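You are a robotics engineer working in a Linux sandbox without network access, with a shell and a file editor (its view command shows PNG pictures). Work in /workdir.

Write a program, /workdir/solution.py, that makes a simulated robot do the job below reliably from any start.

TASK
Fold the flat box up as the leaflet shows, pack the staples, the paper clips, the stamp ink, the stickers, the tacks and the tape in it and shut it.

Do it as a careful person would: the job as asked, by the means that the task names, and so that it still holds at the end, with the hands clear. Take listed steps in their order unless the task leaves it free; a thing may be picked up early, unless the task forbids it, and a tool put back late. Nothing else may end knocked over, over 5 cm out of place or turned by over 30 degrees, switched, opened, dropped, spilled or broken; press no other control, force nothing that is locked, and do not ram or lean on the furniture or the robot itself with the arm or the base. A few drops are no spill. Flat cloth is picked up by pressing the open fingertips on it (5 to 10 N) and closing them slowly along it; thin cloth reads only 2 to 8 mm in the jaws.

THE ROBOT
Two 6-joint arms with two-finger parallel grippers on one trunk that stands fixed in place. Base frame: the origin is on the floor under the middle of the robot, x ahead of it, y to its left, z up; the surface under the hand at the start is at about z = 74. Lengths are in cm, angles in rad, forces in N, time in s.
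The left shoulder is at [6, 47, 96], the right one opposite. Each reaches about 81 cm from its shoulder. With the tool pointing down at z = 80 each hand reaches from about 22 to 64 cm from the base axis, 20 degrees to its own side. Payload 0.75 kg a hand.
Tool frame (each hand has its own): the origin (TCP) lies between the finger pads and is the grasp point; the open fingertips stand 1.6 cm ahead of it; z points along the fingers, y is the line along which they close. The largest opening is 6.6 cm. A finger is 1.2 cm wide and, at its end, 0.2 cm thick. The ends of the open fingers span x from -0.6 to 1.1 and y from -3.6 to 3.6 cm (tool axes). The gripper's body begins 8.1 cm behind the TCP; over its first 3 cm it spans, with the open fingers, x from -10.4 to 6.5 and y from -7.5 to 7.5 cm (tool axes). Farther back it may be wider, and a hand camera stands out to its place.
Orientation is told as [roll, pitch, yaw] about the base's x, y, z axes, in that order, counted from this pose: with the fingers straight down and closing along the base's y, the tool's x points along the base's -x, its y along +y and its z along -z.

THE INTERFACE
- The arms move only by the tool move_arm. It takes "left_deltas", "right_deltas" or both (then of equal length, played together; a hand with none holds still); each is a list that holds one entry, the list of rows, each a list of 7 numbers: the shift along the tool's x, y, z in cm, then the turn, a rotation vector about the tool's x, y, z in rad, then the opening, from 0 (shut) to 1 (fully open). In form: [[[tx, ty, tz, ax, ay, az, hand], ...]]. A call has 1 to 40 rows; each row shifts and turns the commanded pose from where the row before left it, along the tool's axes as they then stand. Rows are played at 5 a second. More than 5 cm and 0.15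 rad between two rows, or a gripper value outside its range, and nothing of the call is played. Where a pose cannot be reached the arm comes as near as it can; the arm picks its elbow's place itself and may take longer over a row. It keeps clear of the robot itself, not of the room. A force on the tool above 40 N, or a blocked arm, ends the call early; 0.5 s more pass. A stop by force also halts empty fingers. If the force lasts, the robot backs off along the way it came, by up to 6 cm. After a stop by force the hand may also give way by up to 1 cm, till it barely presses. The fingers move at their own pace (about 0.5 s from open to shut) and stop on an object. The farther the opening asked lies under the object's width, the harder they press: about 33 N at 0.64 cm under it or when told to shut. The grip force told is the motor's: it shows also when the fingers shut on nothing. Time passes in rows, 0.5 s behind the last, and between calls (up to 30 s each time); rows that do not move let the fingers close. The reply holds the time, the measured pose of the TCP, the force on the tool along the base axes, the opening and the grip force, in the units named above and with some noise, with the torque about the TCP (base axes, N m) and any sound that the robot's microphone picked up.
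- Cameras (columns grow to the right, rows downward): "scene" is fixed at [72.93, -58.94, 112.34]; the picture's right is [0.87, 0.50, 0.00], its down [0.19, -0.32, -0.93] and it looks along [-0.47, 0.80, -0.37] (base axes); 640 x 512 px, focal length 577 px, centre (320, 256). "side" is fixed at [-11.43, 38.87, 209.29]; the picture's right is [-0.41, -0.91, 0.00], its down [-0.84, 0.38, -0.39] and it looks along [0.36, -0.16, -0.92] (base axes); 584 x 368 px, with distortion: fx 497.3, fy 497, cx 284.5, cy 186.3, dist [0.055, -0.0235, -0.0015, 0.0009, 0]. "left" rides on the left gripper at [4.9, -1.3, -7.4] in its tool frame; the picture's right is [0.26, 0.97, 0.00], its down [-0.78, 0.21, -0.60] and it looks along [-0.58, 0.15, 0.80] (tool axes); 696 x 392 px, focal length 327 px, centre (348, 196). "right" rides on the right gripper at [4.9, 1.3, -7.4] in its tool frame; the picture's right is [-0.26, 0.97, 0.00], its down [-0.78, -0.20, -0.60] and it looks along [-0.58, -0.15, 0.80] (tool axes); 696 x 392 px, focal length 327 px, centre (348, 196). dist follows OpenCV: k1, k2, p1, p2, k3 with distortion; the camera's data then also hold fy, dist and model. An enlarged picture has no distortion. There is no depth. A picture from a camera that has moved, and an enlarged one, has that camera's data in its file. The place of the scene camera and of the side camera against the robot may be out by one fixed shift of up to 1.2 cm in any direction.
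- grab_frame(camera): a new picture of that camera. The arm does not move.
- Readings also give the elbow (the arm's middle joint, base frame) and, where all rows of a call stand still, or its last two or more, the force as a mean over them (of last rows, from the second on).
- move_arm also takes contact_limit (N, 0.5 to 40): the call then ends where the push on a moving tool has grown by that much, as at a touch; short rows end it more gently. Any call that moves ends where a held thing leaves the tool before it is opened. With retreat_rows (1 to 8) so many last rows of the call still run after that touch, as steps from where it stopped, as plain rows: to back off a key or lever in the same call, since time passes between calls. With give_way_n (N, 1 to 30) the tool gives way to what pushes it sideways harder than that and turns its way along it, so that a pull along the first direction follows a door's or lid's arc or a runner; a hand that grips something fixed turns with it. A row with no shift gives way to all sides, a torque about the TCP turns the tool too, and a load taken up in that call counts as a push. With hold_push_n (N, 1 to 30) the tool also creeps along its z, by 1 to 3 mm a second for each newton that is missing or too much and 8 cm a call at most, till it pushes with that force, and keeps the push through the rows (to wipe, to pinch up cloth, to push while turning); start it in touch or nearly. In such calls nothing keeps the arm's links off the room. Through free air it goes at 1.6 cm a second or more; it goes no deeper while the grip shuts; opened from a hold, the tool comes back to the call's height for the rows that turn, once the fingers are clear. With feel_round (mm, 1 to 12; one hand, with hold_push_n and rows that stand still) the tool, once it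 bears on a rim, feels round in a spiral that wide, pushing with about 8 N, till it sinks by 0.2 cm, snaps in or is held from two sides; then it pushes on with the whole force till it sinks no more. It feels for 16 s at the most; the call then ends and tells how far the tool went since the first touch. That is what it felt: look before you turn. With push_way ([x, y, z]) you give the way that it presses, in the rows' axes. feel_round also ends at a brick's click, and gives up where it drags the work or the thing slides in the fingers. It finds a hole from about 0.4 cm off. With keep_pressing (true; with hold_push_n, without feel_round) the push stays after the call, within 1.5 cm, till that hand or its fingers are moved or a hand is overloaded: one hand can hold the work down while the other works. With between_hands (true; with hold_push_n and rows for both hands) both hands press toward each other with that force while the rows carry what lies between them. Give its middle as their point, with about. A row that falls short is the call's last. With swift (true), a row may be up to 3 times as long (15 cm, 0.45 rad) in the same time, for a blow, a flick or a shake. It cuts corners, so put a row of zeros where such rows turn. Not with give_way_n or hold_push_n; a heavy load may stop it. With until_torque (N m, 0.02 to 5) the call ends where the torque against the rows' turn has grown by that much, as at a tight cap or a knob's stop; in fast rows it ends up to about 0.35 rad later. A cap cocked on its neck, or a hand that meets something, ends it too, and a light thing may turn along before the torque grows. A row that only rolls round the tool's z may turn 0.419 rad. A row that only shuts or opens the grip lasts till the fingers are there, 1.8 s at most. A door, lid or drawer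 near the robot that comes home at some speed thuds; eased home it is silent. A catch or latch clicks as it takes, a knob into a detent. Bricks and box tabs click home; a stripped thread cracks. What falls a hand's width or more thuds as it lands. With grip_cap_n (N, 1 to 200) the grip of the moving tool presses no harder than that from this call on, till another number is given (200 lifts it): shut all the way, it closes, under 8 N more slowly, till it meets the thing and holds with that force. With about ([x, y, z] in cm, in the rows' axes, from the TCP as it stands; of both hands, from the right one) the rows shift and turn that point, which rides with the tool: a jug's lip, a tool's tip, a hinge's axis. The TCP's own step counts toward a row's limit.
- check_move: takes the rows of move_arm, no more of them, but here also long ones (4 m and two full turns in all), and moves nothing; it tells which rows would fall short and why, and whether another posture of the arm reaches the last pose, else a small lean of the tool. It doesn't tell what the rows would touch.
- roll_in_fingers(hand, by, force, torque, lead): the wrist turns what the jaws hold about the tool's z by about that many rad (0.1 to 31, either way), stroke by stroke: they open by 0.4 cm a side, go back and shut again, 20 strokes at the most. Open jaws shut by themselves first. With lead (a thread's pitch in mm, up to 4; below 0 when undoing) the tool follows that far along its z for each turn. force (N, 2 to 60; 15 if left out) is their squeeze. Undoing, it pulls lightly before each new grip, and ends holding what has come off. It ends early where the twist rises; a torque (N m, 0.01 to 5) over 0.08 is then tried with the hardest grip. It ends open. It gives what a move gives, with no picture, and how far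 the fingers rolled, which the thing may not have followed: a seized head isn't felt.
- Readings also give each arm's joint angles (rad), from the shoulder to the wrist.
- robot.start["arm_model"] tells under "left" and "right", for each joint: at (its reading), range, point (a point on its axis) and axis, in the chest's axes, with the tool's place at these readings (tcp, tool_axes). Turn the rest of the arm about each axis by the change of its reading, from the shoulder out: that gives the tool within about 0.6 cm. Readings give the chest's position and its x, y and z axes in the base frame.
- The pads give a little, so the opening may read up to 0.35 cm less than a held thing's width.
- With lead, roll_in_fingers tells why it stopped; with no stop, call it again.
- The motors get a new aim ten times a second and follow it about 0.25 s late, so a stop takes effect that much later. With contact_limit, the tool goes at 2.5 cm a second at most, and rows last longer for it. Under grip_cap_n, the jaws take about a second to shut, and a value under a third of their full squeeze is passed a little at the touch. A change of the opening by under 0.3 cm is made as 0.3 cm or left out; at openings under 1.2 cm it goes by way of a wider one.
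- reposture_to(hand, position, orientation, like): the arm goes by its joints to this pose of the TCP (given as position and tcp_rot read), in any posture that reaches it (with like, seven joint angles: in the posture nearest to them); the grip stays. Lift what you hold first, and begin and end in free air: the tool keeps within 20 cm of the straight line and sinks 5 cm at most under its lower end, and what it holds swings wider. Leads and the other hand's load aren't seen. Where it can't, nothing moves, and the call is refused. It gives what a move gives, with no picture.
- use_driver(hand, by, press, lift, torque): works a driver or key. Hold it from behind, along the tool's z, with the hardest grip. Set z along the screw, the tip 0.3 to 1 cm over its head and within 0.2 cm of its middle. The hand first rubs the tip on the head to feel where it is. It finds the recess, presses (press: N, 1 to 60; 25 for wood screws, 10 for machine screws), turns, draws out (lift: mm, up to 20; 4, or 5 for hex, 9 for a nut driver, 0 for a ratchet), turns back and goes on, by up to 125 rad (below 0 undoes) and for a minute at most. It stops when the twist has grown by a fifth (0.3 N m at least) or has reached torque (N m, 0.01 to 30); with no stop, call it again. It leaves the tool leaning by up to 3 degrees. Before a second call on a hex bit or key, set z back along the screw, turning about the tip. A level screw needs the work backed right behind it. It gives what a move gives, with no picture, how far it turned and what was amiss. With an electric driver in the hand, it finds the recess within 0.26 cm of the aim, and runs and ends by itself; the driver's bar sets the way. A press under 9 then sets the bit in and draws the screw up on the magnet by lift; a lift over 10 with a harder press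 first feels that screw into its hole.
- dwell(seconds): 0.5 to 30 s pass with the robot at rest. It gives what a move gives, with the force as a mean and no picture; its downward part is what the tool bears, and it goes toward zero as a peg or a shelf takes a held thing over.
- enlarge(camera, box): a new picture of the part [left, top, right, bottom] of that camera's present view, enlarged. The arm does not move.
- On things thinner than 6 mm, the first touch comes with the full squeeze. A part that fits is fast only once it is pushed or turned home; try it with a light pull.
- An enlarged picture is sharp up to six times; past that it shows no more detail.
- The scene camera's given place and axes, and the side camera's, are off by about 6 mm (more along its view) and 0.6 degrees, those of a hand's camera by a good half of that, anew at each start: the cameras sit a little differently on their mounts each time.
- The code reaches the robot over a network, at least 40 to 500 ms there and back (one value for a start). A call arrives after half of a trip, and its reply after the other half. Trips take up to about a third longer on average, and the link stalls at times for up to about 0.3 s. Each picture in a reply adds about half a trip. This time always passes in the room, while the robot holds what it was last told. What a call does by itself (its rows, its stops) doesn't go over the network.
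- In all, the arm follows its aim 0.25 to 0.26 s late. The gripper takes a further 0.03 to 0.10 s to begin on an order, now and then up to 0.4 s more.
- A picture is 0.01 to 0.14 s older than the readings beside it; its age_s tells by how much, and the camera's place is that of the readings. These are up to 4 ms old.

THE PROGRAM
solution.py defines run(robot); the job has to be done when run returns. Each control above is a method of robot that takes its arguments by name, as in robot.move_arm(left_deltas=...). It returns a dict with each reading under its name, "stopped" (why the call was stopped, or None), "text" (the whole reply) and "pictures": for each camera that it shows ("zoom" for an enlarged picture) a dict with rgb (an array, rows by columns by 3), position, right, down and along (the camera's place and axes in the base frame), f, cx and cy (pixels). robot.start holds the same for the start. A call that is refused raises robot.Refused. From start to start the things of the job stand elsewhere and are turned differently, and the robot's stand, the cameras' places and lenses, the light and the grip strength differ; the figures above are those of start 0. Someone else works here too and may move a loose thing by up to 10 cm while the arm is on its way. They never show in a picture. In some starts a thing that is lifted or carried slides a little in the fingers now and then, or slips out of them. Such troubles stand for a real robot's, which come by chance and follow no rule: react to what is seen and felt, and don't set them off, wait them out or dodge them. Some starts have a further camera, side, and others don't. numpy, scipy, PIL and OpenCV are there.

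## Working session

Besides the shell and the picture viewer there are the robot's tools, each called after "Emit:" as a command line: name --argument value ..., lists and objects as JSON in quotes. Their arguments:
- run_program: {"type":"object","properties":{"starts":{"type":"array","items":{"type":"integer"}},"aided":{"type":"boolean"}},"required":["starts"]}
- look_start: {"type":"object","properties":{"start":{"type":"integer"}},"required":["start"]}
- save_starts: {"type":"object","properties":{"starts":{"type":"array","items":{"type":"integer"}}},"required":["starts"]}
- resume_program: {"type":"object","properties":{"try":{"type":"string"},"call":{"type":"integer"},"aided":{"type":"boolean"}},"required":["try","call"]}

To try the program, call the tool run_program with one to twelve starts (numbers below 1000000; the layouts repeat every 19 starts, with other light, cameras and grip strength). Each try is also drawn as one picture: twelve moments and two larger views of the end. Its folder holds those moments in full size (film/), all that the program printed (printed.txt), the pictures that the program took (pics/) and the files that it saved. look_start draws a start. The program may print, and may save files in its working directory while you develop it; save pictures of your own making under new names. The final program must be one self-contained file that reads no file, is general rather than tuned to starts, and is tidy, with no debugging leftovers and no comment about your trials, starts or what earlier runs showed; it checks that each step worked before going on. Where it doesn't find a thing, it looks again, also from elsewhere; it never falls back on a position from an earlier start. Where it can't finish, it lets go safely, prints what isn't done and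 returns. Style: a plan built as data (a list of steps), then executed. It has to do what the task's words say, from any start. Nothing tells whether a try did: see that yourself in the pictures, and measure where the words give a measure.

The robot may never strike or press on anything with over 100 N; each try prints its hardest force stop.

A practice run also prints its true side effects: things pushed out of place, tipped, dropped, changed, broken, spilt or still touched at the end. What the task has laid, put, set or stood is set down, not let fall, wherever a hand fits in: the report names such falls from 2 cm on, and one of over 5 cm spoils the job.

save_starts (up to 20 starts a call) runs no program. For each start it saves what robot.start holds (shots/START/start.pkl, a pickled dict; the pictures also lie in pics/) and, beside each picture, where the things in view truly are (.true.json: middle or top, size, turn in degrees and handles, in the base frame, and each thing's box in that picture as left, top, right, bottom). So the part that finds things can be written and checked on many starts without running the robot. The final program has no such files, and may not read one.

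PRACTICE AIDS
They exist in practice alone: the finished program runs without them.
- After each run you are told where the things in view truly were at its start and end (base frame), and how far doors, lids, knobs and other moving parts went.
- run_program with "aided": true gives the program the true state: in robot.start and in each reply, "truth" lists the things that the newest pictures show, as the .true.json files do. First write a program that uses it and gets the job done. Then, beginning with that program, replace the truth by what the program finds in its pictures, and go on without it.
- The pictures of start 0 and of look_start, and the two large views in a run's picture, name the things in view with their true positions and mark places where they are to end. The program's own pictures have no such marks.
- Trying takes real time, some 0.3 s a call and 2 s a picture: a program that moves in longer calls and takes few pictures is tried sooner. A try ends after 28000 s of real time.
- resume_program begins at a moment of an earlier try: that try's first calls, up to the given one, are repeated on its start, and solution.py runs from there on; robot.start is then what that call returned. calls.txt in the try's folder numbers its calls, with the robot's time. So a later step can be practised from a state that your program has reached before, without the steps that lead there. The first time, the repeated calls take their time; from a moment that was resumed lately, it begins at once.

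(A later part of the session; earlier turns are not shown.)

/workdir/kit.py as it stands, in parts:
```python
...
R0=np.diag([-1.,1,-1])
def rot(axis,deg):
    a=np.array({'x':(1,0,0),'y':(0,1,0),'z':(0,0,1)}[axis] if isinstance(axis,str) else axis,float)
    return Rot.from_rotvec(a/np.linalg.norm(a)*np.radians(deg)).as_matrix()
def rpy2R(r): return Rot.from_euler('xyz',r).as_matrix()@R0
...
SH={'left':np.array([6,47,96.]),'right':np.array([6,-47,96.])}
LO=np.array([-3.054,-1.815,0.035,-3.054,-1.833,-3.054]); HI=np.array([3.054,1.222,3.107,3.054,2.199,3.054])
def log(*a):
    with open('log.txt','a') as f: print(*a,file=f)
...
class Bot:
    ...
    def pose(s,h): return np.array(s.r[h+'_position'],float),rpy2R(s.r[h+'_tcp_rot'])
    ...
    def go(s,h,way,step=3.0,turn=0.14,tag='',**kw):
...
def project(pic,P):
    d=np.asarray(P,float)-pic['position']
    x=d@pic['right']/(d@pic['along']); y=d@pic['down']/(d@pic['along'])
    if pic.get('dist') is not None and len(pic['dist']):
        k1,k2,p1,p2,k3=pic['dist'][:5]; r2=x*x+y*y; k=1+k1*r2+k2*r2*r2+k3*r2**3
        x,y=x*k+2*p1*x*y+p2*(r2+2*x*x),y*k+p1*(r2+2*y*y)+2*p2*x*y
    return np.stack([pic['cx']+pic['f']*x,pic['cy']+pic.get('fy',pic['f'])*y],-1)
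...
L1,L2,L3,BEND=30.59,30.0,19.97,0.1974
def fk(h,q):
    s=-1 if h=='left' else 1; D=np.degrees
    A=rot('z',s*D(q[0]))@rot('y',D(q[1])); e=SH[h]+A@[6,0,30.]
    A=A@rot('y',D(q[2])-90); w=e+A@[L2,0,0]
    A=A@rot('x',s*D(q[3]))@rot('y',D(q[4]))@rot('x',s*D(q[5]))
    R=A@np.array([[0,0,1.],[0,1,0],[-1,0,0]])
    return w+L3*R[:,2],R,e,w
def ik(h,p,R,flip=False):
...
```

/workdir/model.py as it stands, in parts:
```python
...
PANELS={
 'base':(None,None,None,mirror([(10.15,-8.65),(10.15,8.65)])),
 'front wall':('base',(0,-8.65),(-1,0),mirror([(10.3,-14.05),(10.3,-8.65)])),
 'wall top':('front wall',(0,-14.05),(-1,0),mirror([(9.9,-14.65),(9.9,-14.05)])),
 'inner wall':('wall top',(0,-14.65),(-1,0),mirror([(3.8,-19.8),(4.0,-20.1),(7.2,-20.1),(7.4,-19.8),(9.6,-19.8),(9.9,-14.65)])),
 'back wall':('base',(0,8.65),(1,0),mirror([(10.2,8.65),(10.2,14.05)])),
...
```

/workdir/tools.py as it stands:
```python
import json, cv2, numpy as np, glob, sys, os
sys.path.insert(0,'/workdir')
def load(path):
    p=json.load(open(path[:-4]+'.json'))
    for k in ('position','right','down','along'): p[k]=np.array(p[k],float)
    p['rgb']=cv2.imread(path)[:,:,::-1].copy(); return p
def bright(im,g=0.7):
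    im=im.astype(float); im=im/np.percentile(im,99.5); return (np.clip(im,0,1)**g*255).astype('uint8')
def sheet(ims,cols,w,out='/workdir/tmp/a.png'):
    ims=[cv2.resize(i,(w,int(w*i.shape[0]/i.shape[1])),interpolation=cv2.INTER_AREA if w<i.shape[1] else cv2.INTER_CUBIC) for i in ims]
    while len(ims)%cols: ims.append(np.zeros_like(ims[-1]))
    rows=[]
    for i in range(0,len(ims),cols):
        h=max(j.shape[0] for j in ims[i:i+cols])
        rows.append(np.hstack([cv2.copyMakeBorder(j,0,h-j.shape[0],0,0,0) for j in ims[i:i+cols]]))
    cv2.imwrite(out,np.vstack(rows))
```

```bash
cd /workdir; d=$(ls -d /workdir/runs/* | tail -1); cat $d/log.txt | cut -c1-200| head; python3 - $d <<'E'
import sys
exec(open('kit.py').read())
D=pickle.load(open(sys.argv[1]+'/data.pkl','rb'))
prev=None
for i,d in enumerate(D):
    qc=ik('left',*d['cmd']); qm=ik('left',*d['pose'])
    if prev is not None and (i<28 or i>56): print(i,'dq',np.round((qc-prev)*1000).astype(int),'err',np.round((qm-qc)*1000).astype(int),d['pose'][0]-d['cmd'][0])
    prev=qc
E
```

```text
1 dq [ -3 -19  31  -3  -9  -9] err [  4  22 -16  12   5   9] [-0.04 -0.38 -0.57]
2 dq [ -3 -18  29  -3  -8  -9] err [  6  32 -15  15   5   9] [-0.16 -0.47 -1.01]
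3 dq [ -3 -18  28  -3  -7  -8] err [  6  30 -13  14   3   8] [-0.15 -0.48 -0.99]
4 dq [ -3 -17  27  -3  -7  -8] err [ 6 27 -9 13  4  6] [-0.19 -0.43 -0.91]
5 dq [  3  17 -27   3   7   8] err [ 2  8  8 11 -1 -2] [-0.27 -0.19 -0.46]
6 dq [  3  18 -28   3   7   8] err [ 0 -3  8  7 -1 -3] [-0.13 -0.05  0.05]
7 dq [  3  18 -29   3   8   9] err [-3  1  2  8 -1  0] [ 0.03  0.03 -0.03]
8 dq [  3  19 -31   3   9   9] err [-4 -1  6  7  0 -3] [-0.03  0.1  -0.04]
9 dq [  187  -719  1212 -1126  -812 -1520] err [ -1  14 -12  20   1   1] [ 0.02 -0.29 -0.37]
10 dq [ -6  12 -10  -2  -4  -3] err [ 3  2  1 18 -4 -4] [-0.22 -0.31 -0.24]
11 dq [ -6  12 -10  -2  -4  -3] err [ 5 -7  8 18 -4  1] [-0.4  -0.3  -0.08]
12 dq [ -5  12 -10  -2  -4  -3] err [ 5 -8 10 19 -4  1] [-0.48 -0.28 -0.12]
13 dq [ -5  12 -10  -2  -3  -3] err [ 5 -7  9 19 -4  1] [-0.46 -0.28 -0.12]
14 dq [  5 -12  10   2   3   3] err [-1  5 -2 17 -7 -3] [-0.07 -0.26 -0.29]
15 dq [  5 -12  10   2   4   3] err [-6 12 -5 16 -9 -7] [ 0.07 -0.1  -0.45]
16 dq [  6 -12  10   2   4   3] err [-6 10 -6 14 -7 -9] [ 0.09 -0.1  -0.37]
17 dq [  6 -12  10   2   4   3] err [ -7  11  -7  13  -8 -12] [ 0.16 -0.07 -0.36]
18 dq [ 135  -50 -259  298  192  568] err [ -7  13   8   5  -3 -13] [-0.09  0.26 -0.74]
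19 dq [10 -3  5  1  1 10] err [ -7  13   2   5  -4 -12] [ 0.07  0.12 -0.57]
20 dq [10 -3  5  1  1 10] err [ -5  14  -4   5  -2 -10] [ 0.16  0.   -0.45]
21 dq [10 -3  5  1  1 10] err [ -7  13  -7   5  -2 -12] [ 0.26 -0.01 -0.32]
22 dq [10 -3  5  1  1 10] err [ -7  13  -5   5  -2 -12] [ 0.2   0.03 -0.37]
23 dq [-10   3  -5  -1  -1 -10] err [ 3  9  1  6 -2 -2] [-0.13 -0.2  -0.38]
24 dq [-10   3  -5  -1  -1 -10] err [ 4  5  6  6 -1  0] [-0.28 -0.09 -0.41]
25 dq [-10   3  -5  -1  -1 -10] err [ 4  1 11  8  0  0] [-0.44 -0.04 -0.39]
26 dq [-10   3  -5  -1  -1 -10] err [ 5 -2 10  8  0  0] [-0.45 -0.09 -0.26]
27 dq [ 230  378 -420 -126  105  518] err [ -4 -13  18   7  -9  -9] [-0.18  0.26  0.04]
57 dq [  469   769 -1002  -353   468 -2183] err [-3 -3  2  9  4  6] [-0.11  0.05  0.1 ]
58 dq [-189 -253  472 -300 -205 -332] err [  3  20 -10  16   2  -1] [-0.09 -0.4  -0.68]
59 dq [  12  504 -861  550  447  902] err [-4  0 -1  0  8 -8] [-0.    0.23  0.08]
60 dq [-220 -841 1308  -59 -910  986] err [  2  15  -6  18   7 -18] [-0.1  -0.39 -0.36]
61 dq [ 407  344 -437   -7  428 -819] err [ -2 -12  16   9  -5   5] [-0.3   0.11  0.14]
62 dq [-576 -168  127  447 -101 1527] err [  0  20  -2  11   9 -21] [-0.12 -0.18 -0.65]
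63 dq [  -38   -31   198  -259  -148 -1771] err [ 6 20 -4 22  6 -4] [-0.13 -0.63 -0.5 ]
64 dq [ 572   72 -279 -260 -295 2514] err [ -4  -8   9  14   4 -13] [-0.27  0.15  0.08]
65 dq [-437  156 -137  124  754 -984] err [-2  0  7 17 -1 -3] [-0.2  -0.23 -0.1 ]
66 dq [  454   -79   283  -741  -142 -1834] err [-6 11 -5 14 -6  1] [ 0.03 -0.04 -0.5 ]
67 dq [-327  387 -651  897  357  780] err [  4  -2   2   3   2 -10] [-0.16 -0.19  0.09]
68 dq [-259 -504  609  -83 -473 1506] err [  1  23  -2  20   1 -27] [-0.04 -0.4  -0.71]
69 dq [  608    79  -121  -151    37 -1435] err [-6 -9 16 13 -9  0] [-0.2   0.14 -0.02]cat: /workdir/runs/008_start11/log.txt: No such file or directory
```

```bash
cd /workdir; cat > vis0.py <<'E'
from scipy import ndimage as ndi
from scipy.optimize import least_squares
def outline(step=0.6):
    polys=[np.array(p[3],float) for p in PANELS.values()]
    pts=[];nrm=[]
    for poly in polys:
        area=np.sum(poly[:,0]*np.roll(poly[:,1],-1)-poly[:,1]*np.roll(poly[:,0],-1))
        for a,b in zip(poly,np.roll(poly,-1,0)):
            L=np.linalg.norm(b-a)
            if L<0.8: continue
            n=np.array([b[1]-a[1],a[0]-b[0]])/L*np.sign(area); k=max(1,int(L/step))
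            for t in (np.arange(k)+0.5)/k:
                p=a+t*(b-a)
                if all(cv2.pointPolygonTest(q.astype('float32'),tuple(p+n*s),False)<0 for q in polys for s in (0.15,0.5,0.8)): pts.append(p); nrm.append(n)
    return np.array(pts),np.array(nrm)
OUT,OUTN=outline()
def camR(pic):
    M=np.column_stack([pic['right'],pic['down'],pic['along']]); u,_,v=np.linalg.svd(M); return u@v
def fit_flat(pic,c,B,searches=(40,25,12,6,4,3)):
    """camera pose (base frame) such that the blank at c,B fits"""
    im=cv2.GaussianBlur(pic['rgb'].astype('float32'),(0,0),0.8); S=im.sum(2)
    br=(im[...,0]-im[...,2])/(S+10); lum=S/np.percentile(S,90)
    P=c+np.c_[OUT,0*OUT[:,0]+0.3]@B.T; N=np.c_[OUTN,0*OUT[:,0]]@B.T
    C0,Rc0=np.array(pic['position']),camR(pic); x=np.zeros(6)
    def pr(x,P):
        d=(P-C0-x[:3])@(Rot.from_rotvec(x[3:]).as_matrix()@Rc0); return d[:,:2]/np.maximum(d[:,2:],1)*pic['f']+[pic['cx']-.5,pic['cy']-.5],d[:,2]
    for w in searches:
        uv,dz=pr(x,P); n=pr(x,P+0.1*N)[0]-uv; n/=np.linalg.norm(n,axis=1)[:,None]+1e-9
        s=np.arange(-w-4,w+4.01,0.5); xy=uv[:,None]+s[None,:,None]*n[:,None]
        g=lambda I: ndi.map_coordinates(I,[xy[...,1],xy[...,0]],order=1,cval=np.nan)
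        b,l=g(br),g(lum)
        sc=(b[:,4:-12]-b[:,12:-4])*(np.minimum(l[:,:-16],l[:,16:])>0.42)
        sc=np.nan_to_num(sc); k=sc.argmax(1); i=np.arange(len(k)); ok=(sc[i,k]>0.06)&(dz>3)
        gr=np.nan_to_num(b[:,:-2]-b[:,2:]); idx=k[:,None]+7+np.arange(-4,5); wt=np.clip(gr[i[:,None],idx],0,None)**2+1e-12
        off=(s[idx+1]*wt).sum(1)/wt.sum(1)
        tgt=uv+off[:,None]*n
        f=lambda x: np.r_[((pr(x,P[ok])[0]-tgt[ok])*n[ok]).sum(1),x[:3]*0.3,x[3:]*3]
        res=least_squares(f,x,loss='cauchy',f_scale=max(0.5,w/6)); x=res.x
    e=res.fun[:-6]
    return C0+x[:3],Rot.from_rotvec(x[3:]).as_matrix()@Rc0,ok.sum(),np.median(np.abs(e))
E
python3 - <<'E'
exec(open('kit.py').read()+open('model.py').read()+open('vis0.py').read())
D=pickle.load(open('runs/008_start11/data.pkl','rb'))
T={t['name']:t for d in D for t in d['truth']}
a=np.array(T['flat box right side']['centre'])-T['flat box left side']['centre']; print(np.degrees(np.arctan2(a[1],a[0])))
a=np.array(T['flat box back wall']['centre'])-T['flat box inner wall']['centre']; print(np.degrees(np.arctan2(a[1],a[0]))-90)
print([n for n in T]); 
for n in T:
    if 'lid' in n or 'flap' in n: print(T[n])
c=np.array([42.7,23.6,74]); B=rot('z',-3)
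out=[]
for i,d in enumerate(D):
    if 'pic' not in d: continue
    pic=d['pic']; C,Rc,n,e=fit_flat(pic,c,B)
    p,R=d['pose']; dR=Rc@camR(pic).T; Rt=dR@R; pt=C+dR@(p-pic['position'])
    print(i,n,round(e,2),'q',d['q'],'dp',pt-p,'dR(base)',np.degrees(Rot.from_matrix(dR).as_rotvec()),'dR(tool)',R.T@np.degrees(Rot.from_matrix(dR).as_rotvec()))
    out.append((d['q'],p,R,pt,Rt,n,e))
pickle.dump(out,open('tmp/cal11.pkl','wb'))
E
```

```text
-3.1302448622191004
-3.0127875041833363
['flat box', 'staples', 'flat box inside', 'paper clips', 'stamp ink', 'stickers', 'tacks', 'tape', 'flat box right side', 'flat box front wall', 'flat box right front ear', 'flat box back wall', 'flat box wall top', 'flat box right back ear', 'flat box inner wall', 'flat box left side', 'flat box lid', 'flat box left back ear', 'flat box left lid wing', 'flat box right lid wing', 'flat box lid flap', 'grey goods tray', 'flat box left front ear', 'flat box leaflet']
{'name': 'flat box lid', 'centre': [43.9, 45.7, 74.1], 'moves': 'turns', 'axis': [1.0, -0.05, 0.0], 'pivot': [43.5, 37.5, 74.1], 'now': 0.0, 'shut_open': [90.0, 0.0]}
{'name': 'flat box left lid wing', 'centre': [32.2, 46.7, 74.1], 'handles': [[30.6, 48.0, 74.1]], 'moves': 'turns', 'axis': [0.05, 1.0, 0.0], 'pivot': [34.2, 46.2, 74.1], 'now': 0.0, 'shut_open': [90.0, 0.0]}
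{'name': 'flat box right lid wing', 'centre': [55.7, 45.4, 74.1], 'handles': [[57.4, 46.6, 74.1]], 'moves': 'turns', 'axis': [-0.05, -1.0, 0.0], 'pivot': [53.6, 45.2, 74.1], 'now': 0.0, 'shut_open': [90.0, 0.0]}
{'name': 'flat box lid flap', 'centre': [44.5, 56.0, 74.1], 'handles': [[44.5, 57.5, 74.1]], 'moves': 'turns', 'axis': [1.0, -0.05, 0.0], 'pivot': [44.3, 53.8, 74.1], 'now': 0.0, 'shut_open': [90.0, 0.0]}
0 78 0.06 q [0.34 0.91 0.82 0.54 1.91 0.5 ] dp [0.57 0.21 0.95] dR(base) [-2.8   2.11  3.01] dR(tool) [ 4.07  1.83 -1.23]
4 80 0.06 q [0.34 0.86 0.92 0.54 1.88 0.47] dp [0.56 0.15 0.91] dR(base) [-2.8   2.03  3.23] dR(tool) [ 4.23  1.69 -1.29]
8 77 0.06 q [0.34 0.91 0.83 0.54 1.91 0.49] dp [0.58 0.18 0.94] dR(base) [-2.78  2.1   3.04] dR(tool) [ 4.09  1.77 -1.26]
9 53 0.09 q [ 0.53  0.2   2.02 -0.57  1.1  -1.03] dp [-0.88  0.22 -0.39] dR(base) [-2.91  1.32  5.44] dR(tool) [ 3.06 -3.05 -4.6 ]
13 46 0.1 q [ 0.51  0.23  2.   -0.58  1.08 -1.04] dp [-0.86  0.21 -0.38] dR(base) [-2.97  1.26  5.45] dR(tool) [ 2.97 -3.06 -4.68]
17 53 0.09 q [ 0.52  0.2   2.02 -0.58  1.09 -1.04] dp [-0.85  0.21 -0.37] dR(base) [-2.89  1.38  5.46] dR(tool) [ 3.08 -3.05 -4.61]
18 114 0.07 q [ 0.66  0.15  1.78 -0.29  1.29 -0.47] dp [-0.42 -0.06 -0.08] dR(base) [-3.19  2.5   4.44] dR(tool) [ 4.29 -1.28 -4.  ]
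22 113 0.07 q [ 0.7   0.14  1.79 -0.28  1.29 -0.43] dp [-0.39  0.07 -0.04] dR(base) [-3.25  2.68  4.3 ] dR(tool) [ 4.43 -1.26 -3.88]
26 113 0.08 q [ 0.67  0.13  1.78 -0.28  1.29 -0.46] dp [-0.42 -0.06 -0.07] dR(base) [-3.2   2.55  4.38] dR(tool) [ 4.3  -1.26 -3.98]
27 88 0.08 q [ 0.89  0.5   1.37 -0.41  1.39  0.05] dp [-0.21  0.22 -0.17] dR(base) [-2.93  2.73  4.14] dR(tool) [ 4.39  0.82 -3.64]
31 93 0.09 q [ 0.89  0.48  1.41 -0.41  1.37  0.05] dp [-0.22  0.24 -0.18] dR(base) [-2.93  2.72  4.24] dR(tool) [ 4.42  0.85 -3.7 ]
35 87 0.07 q [ 0.89  0.51  1.36 -0.41  1.39  0.05] dp [-0.22  0.21 -0.18] dR(base) [-2.91  2.72  4.15] dR(tool) [ 4.37  0.87 -3.63]
36 147 0.08 q [ 0.61  0.08  1.91 -0.33  1.33 -1.09] dp [-0.7  -0.11 -0.11] dR(base) [-2.91  2.24  4.73] dR(tool) [ 3.01 -3.51 -3.8 ]
40 118 0.09 q [ 0.62  0.08  1.97 -0.33  1.29 -1.07] dp [-0.72 -0.11 -0.12] dR(base) [-2.83  2.2   4.88] dR(tool) [ 3.03 -3.47 -3.94]
44 135 0.1 q [ 0.61  0.07  1.94 -0.33  1.32 -1.09] dp [-0.76 -0.11 -0.12] dR(base) [-2.91  2.2   4.78] dR(tool) [ 2.99 -3.57 -3.81]
45 114 0.11 q [ 0.3   0.23  1.78 -0.11  1.53  0.25] dp [ 0.01 -0.39  0.13] dR(base) [-2.78  1.23  4.61] dR(tool) [ 4.28  1.78 -3.01]
49 114 0.11 q [ 0.31  0.24  1.73 -0.1   1.58  0.27] dp [ 0.02 -0.37  0.14] dR(base) [-2.83  1.26  4.45] dR(tool) [ 4.26  1.8  -2.83]
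53 112 0.13 q [ 0.3   0.24  1.76 -0.1   1.54  0.26] dp [ 0.04 -0.38  0.14] dR(base) [-2.77  1.22  4.56] dR(tool) [ 4.22  1.78 -3.  ]
54 91 0.14 q [ 0.24  0.2   1.9  -0.27  0.84 -0.85] dp [-0.4  -0.05 -0.04] dR(base) [-3.72  1.06  5.05] dR(tool) [ 2.49 -1.62 -5.63]
55 68 0.06 q [0.09 0.18 1.89 0.59 1.37 0.7 ] dp [ 0.85 -0.    0.88] dR(base) [-3.06  1.67  4.32] dR(tool) [ 3.27  2.71 -3.57]
56 99 0.08 q [ 0.19 -0.02  2.01  0.34  1.23  1.51] dp [ 0.19 -0.07  0.44] dR(base) [-2.79  1.48  4.19] dR(tool) [ 0.17  3.29 -4.08]
57 70 0.03 q [ 0.67  0.73  1.01 -0.03  1.7  -0.64] dp [-0.24 -0.18  0.41] dR(base) [-2.68  2.59  3.78] dR(tool) [ 4.02 -2.44 -2.47]
58 55 0.07 q [ 0.48  0.5   1.47 -0.32  1.5  -0.98] dp [-0.29 -0.05 -0.14] dR(base) [-3.07  2.18  4.6 ] dR(tool) [ 3.92 -3.45 -2.85]
59 56 0.04 q [ 0.49  0.99  0.62  0.22  1.95 -0.09] dp [ 0.18 -0.1   0.7 ] dR(base) [-2.65  2.19  3.07] dR(tool) [ 4.34 -0.34 -1.53]
60 110 0.12 q [0.28 0.16 1.93 0.18 1.04 0.89] dp [0.33 0.04 0.39] dR(base) [-3.18  1.51  4.8 ] dR(tool) [ 1.99  2.69 -4.92]
61 91 0.1 q [0.68 0.48 1.51 0.16 1.46 0.09] dp [ 0.2  -0.27  0.62] dR(base) [-2.38  2.95  4.36] dR(tool) [ 4.76  0.85 -3.16]
62 93 0.07 q [0.1  0.34 1.62 0.61 1.37 1.59] dp [0.53 0.42 0.83] dR(base) [-3.26  1.69  3.85] dR(tool) [ 0.1   4.01 -3.5 ]
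63 78 0.09 q [ 0.07  0.31  1.81  0.36  1.22 -0.16] dp [ 0.59 -0.27  0.69] dR(base) [-3.31  1.31  4.8 ] dR(tool) [ 4.18 -0.48 -4.24]
64 86 0.07 q [0.64 0.35 1.55 0.09 0.92 2.35] dp [0.14 0.63 0.35] dR(base) [-2.93  2.98  4.13] dR(tool) [-2.11  1.55 -5.26]
65 103 0.08 q [0.2  0.52 1.41 0.22 1.67 1.37] dp [0.29 0.03 0.51] dR(base) [-2.48  1.33  3.84] dR(tool) [ 0.6   4.09 -2.38]
66 64 0.08 q [ 0.65  0.45  1.68 -0.53  1.52 -0.46] dp [-0.61  0.08 -0.35] dR(base) [-2.47  1.55  5.1 ] dR(tool) [ 5.04 -1.17 -2.77]
67 65 0.15 q [0.33 0.82 1.04 0.36 1.89 0.31] dp [0.35 0.03 0.72] dR(base) [-2.79  1.61  3.69] dR(tool) [ 4.6   1.11 -1.27]
68 90 0.11 q [0.07 0.34 1.64 0.3  1.41 1.8 ] dp [-0.27 -0.24  0.39] dR(base) [-1.94  0.46  3.17] dR(tool) [-0.32  2.7  -2.57]
69 123 0.09 q [0.67 0.39 1.54 0.14 1.44 0.39] dp [ 0.11 -0.22  0.53] dR(base) [-2.53  2.64  4.24] dR(tool) [ 4.1   1.83 -3.35]
```

```bash
cd /workdir; cat > tmp/calfit.py <<'E'
exec(open('kit.py').read()+open('model.py').read()+open('vis0.py').read())
out=pickle.load(open('tmp/cal11.pkl','rb'))
def chain(h,q):
    s=-1 if h=='left' else 1; D=np.degrees
    A=rot('z',s*D(q[0])); ax=[s*A[:,2],A[:,1],A[:,1]]
    A=A@rot('y',D(q[1])); e=SH[h]+A@[6,0,30.]
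    A=A@rot('y',D(q[2])-90); w=e+A@[L2,0,0]; ax.append(s*A[:,0])
    A=A@rot('x',s*D(q[3])); ax.append(A[:,1]); A=A@rot('y',D(q[4])); ax.append(s*A[:,0]); A=A@rot('x',s*D(q[5]))
    R=A@np.array([[0,0,1.],[0,1,0],[-1,0,0]])
    return w+L3*R[:,2],R,np.array(ax),np.array([SH[h],SH[h],e,w,w,w])
def grav(h,q):
    p,R,ax,pt=chain(h,q); e,w=pt[2],pt[3]
    ms=[(1,0.79,SH[h]+0.88*(e-SH[h])),(2,0.32,e+0.35*(w-e)),(3,0.41,e+0.84*(w-e)),(4,0.11,w+4.6*R[:,2]),(5,0.6,w+R@[-1.5,0,10.5])]
    return np.array([sum(ax[j]@np.cross(c-pt[j],[0,0,-9.81*m]) for k,m,c in ms if k>=j)/100 for j in range(6)])
Q=[ik('left',o[1],o[2]) for o in out]; G=[grav('left',q) for q in Q]
def res(x,mode):
    r=[]
    for o,q,g in zip(out,Q,G):
        qq=q+x[:6]
        if mode>=1: qq=qq+x[15:21]*g
        if mode>=2: qq=qq+x[21:27]*np.tanh(g/0.03)
        p,R,_,_=chain('left',qq)
        p=p+R@x[6:9]+x[12:15]; R=R@Rot.from_rotvec(x[9:12]).as_matrix()
        r+=list(p-o[3])+list(Rot.from_matrix(R@o[4].T).as_rotvec()*25)
    return np.r_[r,x[:6]*0.3,x[6:9]*0.1,x[9:12]*3,x[12:15]*0.1,x[15:]*0.5]
np.set_printoptions(precision=3)
for mode in (0,1,2):
    s=least_squares(res,np.zeros(27),args=(mode,),loss='soft_l1',f_scale=0.1); x=s.x; r=s.fun[:6*len(out)].reshape(-1,6)
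    print(mode,'rms',np.sqrt((r**2).mean(0)),'\n off',np.degrees(x[:6]),'cam',x[6:9],np.degrees(x[9:12]),'shift',x[12:15],'\n comp',np.degrees(x[15:21]),'play',np.degrees(x[21:]))
print(np.round(r,2)[::2]); print(np.array(G).min(0),np.array(G).max(0))
E
python3 tmp/calfit.py
```

```text
0 rms [0.112 0.08  0.065 0.094 0.087 0.079] 
 off [-1.217 -0.261  0.214  3.992  0.648  1.693] cam [-0.291 -0.094 -0.049] [ 0.266 -0.305 -0.017] shift [0.256 0.281 0.134] 
 comp [0. 0. 0. 0. 0. 0.] play [0. 0. 0. 0. 0. 0.]
1 rms [0.114 0.078 0.059 0.092 0.085 0.079] 
 off [-1.179 -0.115  0.834  4.004  0.616  1.728] cam [-0.278 -0.087 -0.058] [ 0.264 -0.287 -0.017] shift [0.253 0.313 0.148] 
 comp [-0.    -0.012 -0.219  0.138 -0.116  0.367] play [0. 0. 0. 0. 0. 0.]
2 rms [0.114 0.077 0.059 0.092 0.085 0.079] 
 off [-1.177 -0.089  0.642  4.001  0.624  1.73 ] cam [-0.278 -0.089 -0.058] [ 0.27  -0.291 -0.017] shift [0.255 0.314 0.146] 
 comp [-0.    -0.012 -0.232  0.185 -0.325 -0.454] play [-0.    -0.032  0.231 -0.011  0.043  0.031]
[[ 0.02 -0.05  0.01  0.05 -0.03 -0.02]
 [ 0.02 -0.02  0.02  0.04 -0.03 -0.03]
 [ 0.03  0.02  0.01  0.06  0.1   0.04]
 [-0.01 -0.04 -0.01  0.02 -0.04 -0.01]
 [-0.   -0.04 -0.01  0.03 -0.03 -0.  ]
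 [-0.03  0.01 -0.02  0.06 -0.01 -0.02]
 [ 0.01 -0.04 -0.05  0.   -0.    0.  ]
 [ 0.05 -0.03 -0.04  0.03  0.01  0.01]
 [-0.04  0.01 -0.   -0.05 -0.07 -0.01]
 [ 0.2   0.04  0.04 -0.11  0.07 -0.07]
 [ 0.1   0.05  0.13 -0.13  0.01  0.05]
 [-0.23 -0.11  0.04  0.05 -0.2   0.03]
 [-0.04  0.02  0.04 -0.02 -0.03  0.01]
 [-0.   -0.14  0.05  0.06 -0.03 -0.03]
 [-0.04  0.   -0.04  0.05 -0.02  0.02]
 [-0.11  0.07 -0.03  0.   -0.04 -0.02]
 [ 0.51  0.32  0.24 -0.43  0.31  0.42]]
[ 0.     4.187  2.685 -0.299 -0.303 -0.035] [0.    9.173 3.395 0.253 0.175 0.029]
```

```bash
cd /workdir; cat > exp.py <<'E'
def run(robot):
    b=Bot(robot); rng=np.random.default_rng(1)
    data=[]
    for h,P0 in (('left',[34,24,88]),('right',[34,-24,90])):
      P0=np.array(P0,float)
      r=robot.reposture_to(hand=h,position=list(P0),orientation=[0,0,0]); b.r=r; b.cmd[h]=(P0,R0); log(r['text'][-300:])
      for i in range(9):
        while True:
            R=rot('z',rng.uniform(-110,110))@rot('y',rng.uniform(-30,20))@rot('x',rng.uniform(-25,25))@R0
            P=P0+[rng.uniform(-6,16),rng.uniform(-18,18),rng.uniform(-3,3)]
            if h=='right': P[1]-=8
            q=ik(h,P,R)
            if q is not None and (q>LO+0.15).all() and (q<HI-0.15).all() and q[4]>0.4 and abs(q[3])<1.4: break
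        b.go(h,[(P,R,1)],tag=None)
        def rec(k): data.append(dict(h=h,k=k,cmd=ik(h,*b.cmd[h]),q=ik(h,*b.pose(h)),F=b.r[h+'_contact_force'],t=b.r['t']))
        rec(0)
        for k in range(4):
            sg=rng.choice([-1,1],6)
            for n in (1,3,3):
                way=[]
                for m in range(n): q=q+sg*0.008; way.append(fk(h,q)[:2]+(1,))
                b.go(h,way,tag=None); rec(n)
        b.r=robot.dwell(seconds=5); rec(-1)
      b.go(h,[(P0*[1,2,1.1],R0,1)],tag=None)
    pickle.dump(data,open('data.pkl','wb'))
E
cat kit.py exp.py > solution.py
```

```text
(no output)
```

Emit:
run_program --starts '[13]'

```text
start 13: the program ran to its end; ended at 477 s after 256 calls; force stops 0; side effects: none; picture: runs/009_start13/film.png
truly, at the start (base frame, cm): flat box middle [52.1, 31.9, 74.1], turned 21.0 degrees; staples middle [60.8, -20.1, 75.3], turned 78.0 degrees; flat box inside top [52.1, 32.1, 74.3], turned 21.0 degrees; paper clips middle [63.2, -11.6, 75.4], turned 71.0 degrees; stamp ink middle [53.3, -18.0, 75.7], turned 77.0 degrees; stickers middle [55.6, -9.5, 75.3], turned 73.0 degrees; tacks middle [45.8, -16.0, 75.4], turned 80.0 degrees; tape middle [48.1, -7.5, 75.3], turned 72.0 degrees; flat box left side middle [40.1, 27.4, 74.1], turned to 0.0 degrees (shut 90.0, open 0.0); flat box left front ear middle [44.2, 16.9, 74.1], turned to -0.0 degrees (shut 90.0, open 0.0); flat box left back ear middle [36.1, 37.9, 74.1], turned to 0.0 degrees (shut 90.0, open 0.0); flat box front wall middle [56.2, 21.4, 74.1], turned to -0.0 degrees (shut 90.0, open 0.0); flat box wall top middle [57.2, 18.6, 74.1], turned to -0.0 degrees (shut 90.0, open 0.0); flat box inner wall middle [58.3, 15.8, 74.1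], turned to -0.0 degrees (shut 90.0, open 0.0); flat box back wall middle [48.1, 42.5, 74.1], turned to -0.0 degrees (shut 90.0, open 0.0); flat box left lid wing middle [33.1, 48.7, 74.1], turned to 0.0 degrees (shut 90.0, open 0.0)
truly, at the end (base frame, cm): flat box middle [52.1, 31.9, 74.1], turned 21.0 degrees; staples middle [60.8, -20.1, 75.3], turned 78.0 degrees; flat box inside top [52.1, 32.1, 74.3], turned 21.0 degrees; paper clips middle [63.2, -11.6, 75.4], turned 71.0 degrees; stamp ink middle [53.3, -18.0, 75.7], turned 77.0 degrees; stickers middle [55.6, -9.5, 75.3], turned 73.0 degrees; tacks middle [45.8, -16.0, 75.4], turned 80.0 degrees; tape middle [48.1, -7.5, 75.3], turned 72.0 degrees; flat box left lid wing middle [33.1, 48.7, 74.1], turned to 0.0 degrees (shut 90.0, open 0.0); flat box left back ear middle [36.1, 37.9, 74.1], turned to 0.0 degrees (shut 90.0, open 0.0); flat box lid middle [44.2, 52.6, 74.1], turned to 0.0 degrees (shut 90.0, open 0.0); flat box back wall middle [48.1, 42.5, 74.1], turned to -0.0 degrees (shut 90.0, open 0.0); flat box lid flap middle [40.5, 62.3, 74.1], turned to 0.0 degrees (shut 90.0, open 0.0); flat box left side middle [40.1, 27.4, 74.1], turned to 0.0 degrees (shut 90.0, open 0.0); flat box right lid wing middle [55.1, 57.1, 74.1], turned to 0.0 degrees (shut 90.0, open 0.0); flat box right back ear middle [60.1, 47.0, 74.1], turned to 0.0 degrees (shut 90.0, open 0.0)
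truly, parts that move: flat box left side turns from 90 (shut) to 0 (open) degrees: 0 at the start, 0 to 0 on the way, 0 at the end; flat box left front ear turns from 90 (shut) to 0 (open) degrees: -0 at the start, -0 to -0 on the way, -0 at the end; flat box left back ear turns from 90 (shut) to 0 (open) degrees: 0 at the start, 0 to 0 on the way, 0 at the end; flat box front wall turns from 90 (shut) to 0 (open) degrees: -0 at the start, -0 to -0 on the way, -0 at the end; flat box wall top turns from 90 (shut) to 0 (open) degrees: -0 at the start, -0 to -0 on the way, -0 at the end; flat box inner wall turns from 90 (shut) to 0 (open) degrees: -0 at the start, -0 to -0 on the way, -0 at the end; flat box back wall turns from 90 (shut) to 0 (open) degrees: -0 at the start, -0 to -0 on the way, -0 at the end; flat box left lid wing turns from 90 (shut) to 0 (open) degrees: 0 at the start, 0 to 0 on the way, 0 at the end
```

```bash
cd /workdir; d=$(ls -d /workdir/runs/* | tail -1); cat $d/log.txt | cut -c1-200| head -20; python3 - $d <<'E'
import sys
exec(open('kit.py').read())
D=pickle.load(open(sys.argv[1]+'/data.pkl','rb'))
prev=None
for i,d in enumerate(D):
    if prev is not None and (i<30): print(i,d['k'],'dq',np.round((d['cmd']-prev)*1000).astype(int),'err',np.round((d['q']-d['cmd'])*1000).astype(int))
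    prev=d['cmd']
for h in SH:
  for j in range(6):
    s=''
    for i in range(0,len(D),14):
        if D[i]['h']!=h: continue
        up=[D[k]['q'][j]-D[k]['cmd'][j] for k in range(i+3,i+13,3) if D[k]['cmd'][j]>D[k-1]['cmd'][j]]
        dn=[D[k]['q'][j]-D[k]['cmd'][j] for k in range(i+3,i+13,3) if D[k]['cmd'][j]<D[k-1]['cmd'][j]]
        f=lambda a:'%3d'%round(1000*np.mean(a)) if a else '  -'
        s+=' | %.2f %s %s'%(D[i]['cmd'][j],f(up),f(dn))
    print(h[0],j,s)
E
```

```text
: [-0.1, 1.0, -0.1]
right_torque: [0.01, -0.03, 0.05]
right_opening: 6.6
right_grip_force: 0.0
right_joint angles: [-0.719, 0.033, 0.0, 1.634, -0.007, 1.504, -0.719]
right_elbow: [11.2, -51.58, 125.79]
chest position: [0.01, 0.02, 96.0]
chest axes: [[1.0, 0.0, 0.0], [0.0, 1.0, 0.0], [0.0, 0.0, 1.0]]
   >> left hand out of reach, approached as far as the arm can: row 3 (row 3: the arm would meet the robot's body; short by 0.6 cm and 0.017 rad)
force: [1.0, -0.1, 0.3]
right_torque: [0.02, 0.02, 0.02]
right_opening: 6.6
right_grip_force: 0.0
right_joint angles: [0.681, 0.147, 0.0, 1.95, 0.005, 1.054, 0.677]
right_elbow: [13.99, -40.51, 124.81]
chest position: [0.01, 0.02, 96.0]
chest axes: [[1.0, 0.0, 0.0], [0.0, 1.0, 0.0], [0.0, 0.0, 1.0]]
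   >> right hand out of reach, approached as far as the arm can: row 2 (row 2: the arm would meet the robot's body; short by 0.7 cm and 0.017 rad)
   >> right hand out of reach, approached as far as the arm can: row 1 (row 1: the arm would meet the robot's body; short by 0.7 cm and 0.017 rad)
1 1 dq [-8  8 -8 -8  8  8] err [  1  -1  36   2 -10 -15]
2 3 dq [-24  24 -24 -24  24  24] err [ 5 11 17 -1 -3 -8]
3 3 dq [-24  24 -24 -24  24  24] err [ 3 12 14 -4 -1 -7]
4 1 dq [-8 -8  8  8  8  8] err [ 3 20  6 -6 -1 -4]
5 3 dq [-24 -24  24  24  24  24] err [ 6 39  0 -7 -2 -4]
6 3 dq [-24 -24  24  24  24  24] err [ 4 38  1 -8 -3 -6]
7 1 dq [ 8 -8 -8  8 -8 -8] err [-3 38  9 -7  0  2]
8 3 dq [ 24 -24 -24  24 -24 -24] err [-6 33 26 -9 -2  5]
9 3 dq [ 24 -24 -24  24 -24 -24] err [-4 40 15 -9  0  5]
10 1 dq [-8 -8  8 -8 -8 -8] err [ 4 39  7 -2  3  8]
11 3 dq [-24 -24  24 -24 -24 -24] err [ 2 36  7 -2 -1  6]
12 3 dq [-24 -24  24 -24 -24 -24] err [ 2 39  0  3  4  8]
13 -1 dq [0 0 0 0 0 0] err [ 2 37  0 -3  4  8]
14 0 dq [ 407 -677 1101 -578 -791 -706] err [-8 22  4  9 -3 -3]
15 1 dq [ 8  8 -8  8 -8  8] err [ -5  14  11   1   5 -12]
16 3 dq [ 24  24 -24  24 -24  24] err [-4  2 18 -3  2 -3]
17 3 dq [ 24  24 -24  24 -24  24] err [-7 -3 25  2 -2 -8]
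18 1 dq [ 8 -8  8 -8 -8  8] err [ -9   9  14  10   4 -15]
19 3 dq [ 24 -24  24 -24 -24  24] err [ -9  19   4  10  -1 -13]
20 3 dq [ 24 -24  24 -24 -24  24] err [ -8  25  -3   8   8 -17]
21 1 dq [-8  8 -8 -8 -8  8] err [ -1  16   6  18   7 -25]
22 3 dq [-24  24 -24 -24 -24  24] err [  0   3  18  17   2 -21]
23 3 dq [-24  24 -24 -24 -24  24] err [  4   5  14  13  11 -18]
24 1 dq [-8  8 -8  8  8  8] err [  3   4  15   6   4 -19]
25 3 dq [-24  24 -24  24  24  24] err [ -2   6  16  15   0 -17]
26 3 dq [-24  24 -24  24  24  24] err [  1   4  19   6  -2 -17]
27 -1 dq [0 0 0 0 0 0] err [ 2  5 15 -1  2 -3]
28 0 dq [ -140  -128   111   240   486 -1182] err [-2 18  0  9  3 -6]
29 1 dq [-8  8  8 -8 -8  8] err [  1   6   7   5   1 -15]
l 0  | 0.45  -4   3 | 0.75  -7   2 | 0.61 -11   4 | 0.12  -9  -2 | 0.69 -15  -5 | 1.15 -11  -2 | 0.72 -13  -4 | 0.35 -13  -2 | 0.82 -13  -4
l 1  | 0.75  12  39 | -0.04   2  25 | -0.05   3  24 | 0.14   4  22 | -0.01  -4  13 | 0.27  -6  15 | 0.10  -6  13 | 0.42  -4  24 | 0.80  -5  27
l 2  | 1.10   0  15 | 2.20  -3  19 | 2.20  -4   - | 2.16  -6   6 | 2.14  -9  11 | 1.91  -4   9 | 2.17   1  12 | 1.53  -4  14 | 0.89  -2   4
l 3  | 0.42  -9  -1 | -0.16   4  10 | 0.08  -3   5 | 0.58  30  35 | -0.08   3   7 | -0.44 -10   - | -0.57   3   7 | 0.27   4  14 | -0.24   2   6
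l 4  | 1.42  -2   2 | 0.63  -2   6 | 1.01  -8   1 | 0.40   0  -4 | 1.17 -11  -7 | 1.03  -6  -2 | 0.80 -16  -5 | 1.33  -8   1 | 1.50  -9   -
l 5  | 0.45  -6   6 | -0.25 -15   - | -1.21 -12   - | -1.48 -28 -25 | 2.25 -13  -1 | 2.11  -8  10 | 1.84  -4   7 | 2.05   -  -3 | 2.61 -11   4
r 0  | 0.41  -1  10 | 0.49  -5   7 | 0.73  -6   7 | 0.22  -8   7 | 0.26  -6   7 | 0.28  -7   5 | 0.65   8  44 | 0.11  23  33 | 0.48  27  34
r 1  | 0.04  -2  19 | 0.53   -  28 | 0.30   8  28 | 0.43   4  33 | 0.39  -1  24 | 0.36   3  27 | -0.19 -15 -26 | 0.37 -66 -41 | 0.30   - -49
r 2  | 2.18   1  19 | 1.38   5  21 | 1.78  -2  13 | 1.63   -  17 | 1.69   3  20 | 1.74   5  16 | 2.49  -9 -18 | 1.72 -24 -11 | 1.73 -23  -3
r 3  | 0.50  -8  -1 | 0.32  -5  -1 | -0.00  -3   1 | -0.08  -1   8 | -0.14  -4   4 | -0.19  -3   5 | -0.36 -20 -67 | -0.26  57  54 | -0.13  22  39
r 4  | 0.75  -4   2 | 1.51  -6  -1 | 1.21   0   3 | 1.40  -4  -4 | 1.45  -2  -3 | 1.05  -5  -1 | 0.59 -50 -12 | 1.28 -26 -21 | 0.81 -17 -24
r 5  | 1.26   -   7 | -1.54  -4   8 | -0.66  -5   - | 1.59  -4   2 | 1.81  -4   4 | 1.46   -   0 | -0.71  30  27 | -0.36 -24   - | 0.11 -12 -15
```

```bash
cd /workdir; python3 - <<'E'
from tools import *
exec(open('kit.py').read()+open('model.py').read()+open('vis0.py').read())
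np.set_printoptions(precision=3)
for h in SH:
    A=[];M=[]
    for s in range(19):
        d=pickle.load(open(f'shots/{s}/start.pkl','rb')); p=d['pictures'][h]; R=rpy2R(d[h+'_tcp_rot'])
        A.append(np.r_[R.T@(p['position']-d[h+'_position']),(R.T@camR(p)).T.ravel(),p['f'],p['cx'],p['cy'],'dist' in p,p['rgb'].shape[1]])
    print(np.mean(A,0),np.std(A,0))
ims=[]
for s in (6,11,15,16):
    im=bright(cv2.imread(f'shots/{s}/pics/000_left.png'),0.45)
    for x0,y0 in ((210,70),(430,125)):
        c=cv2.resize(im[y0:y0+70,x0:x0+60],None,fx=3,fy=3,interpolation=cv2.INTER_CUBIC); ims.append(c)
sheet(ims,8,180)
d=pickle.load(open(f'shots/6/start.pkl','rb'))
for s in (6,11,15,16):
    d=pickle.load(open(f'shots/{s}/start.pkl','rb')); p=d['pictures']['left']; R=rpy2R(d['left_tcp_rot'])
    for y in (-3.3,3.3):
        print(s,p['f'],[project(p,d['left_position']+R@[x,y,z]).round() for x,z in ((-0.6,1.6),(0.6,1.6))])
E
```

```text
[  4.858  -1.277  -7.374   0.256   0.967  -0.     -0.776   0.205  -0.597  -0.577   0.153   0.802 327.3   348.    196.      0.    696.   ] [0.018 0.02  0.018 0.001 0.    0.001 0.001 0.001 0.001 0.001 0.001 0.001 0.    0.    0.    0.    0.   ]
[  4.863   1.284  -7.323  -0.256   0.967  -0.     -0.776  -0.205  -0.597  -0.577  -0.153   0.803 327.3   348.    196.      0.    696.   ] [0.035 0.038 0.02  0.001 0.    0.001 0.001 0.001 0.001 0.001 0.001 0.001 0.    0.    0.    0.    0.   ]
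6 327.3 [array([238., 146.]), array([241., 110.])]
6 327.3 [array([437., 191.]), array([453., 162.])]
11 327.3 [array([239., 146.]), array([241., 109.])]
11 327.3 [array([438., 190.]), array([453., 160.])]
15 327.3 [array([239., 145.]), array([241., 108.])]
15 327.3 [array([437., 189.]), array([453., 159.])]
16 327.3 [array([238., 146.]), array([241., 110.])]
16 327.3 [array([437., 191.]), array([453., 161.])]
```

View /workdir/tmp/a.png

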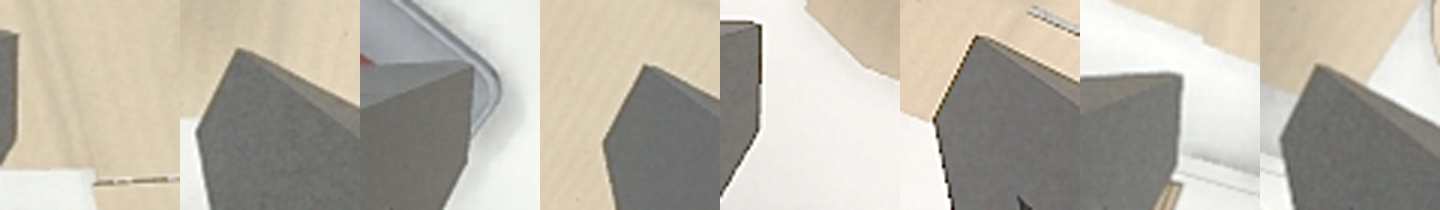

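```bash
cd /workdir; python3 - <<'E'
exec(open('kit.py').read()+open('model.py').read()+open('vis0.py').read())
np.set_printoptions(precision=3)
C=np.array([4.858,-1.277,-7.374]); Rc=np.array([[0.256,0.967,0],[-0.776,0.205,-0.597],[-0.577,0.153,0.802]]).T
def back(C,Rc,px):
    out=[]
    for (u,v),y in zip(px,(-3.3,-3.3,3.3,3.3)):
        d=Rc@[(u-348)/327.3,(v-196)/327.3,1]; out.append(C+d*(y-C[1])/d[1])
    return np.array(out)
dR=Rot.from_rotvec(np.radians([0.266,-0.305,-0.017])).as_matrix()
px=[(247.7,91),(245.7,123.3),(465.3,146.7),(451.3,172.7)]
C2=np.array([-0.291,-0.094,-0.049])+dR@C
print(back(C2,dR@Rc,px))
for (u,v) in px:
    d=dR@Rc@[(u-348)/327.3,(v-196)/327.3,1]; print(C2+d*(1.55-C2[2])/d[2])
E
```

```text
[[ 0.823 -3.3    1.693]
 [-0.222 -3.3    1.778]
 [ 0.883  3.3    1.502]
 [-0.091  3.3    1.5  ]]
[ 0.883 -3.269  1.55 ]
[-0.103 -3.251  1.55 ]
[0.863 3.325 1.55 ]
[-0.117  3.326  1.55 ]
```

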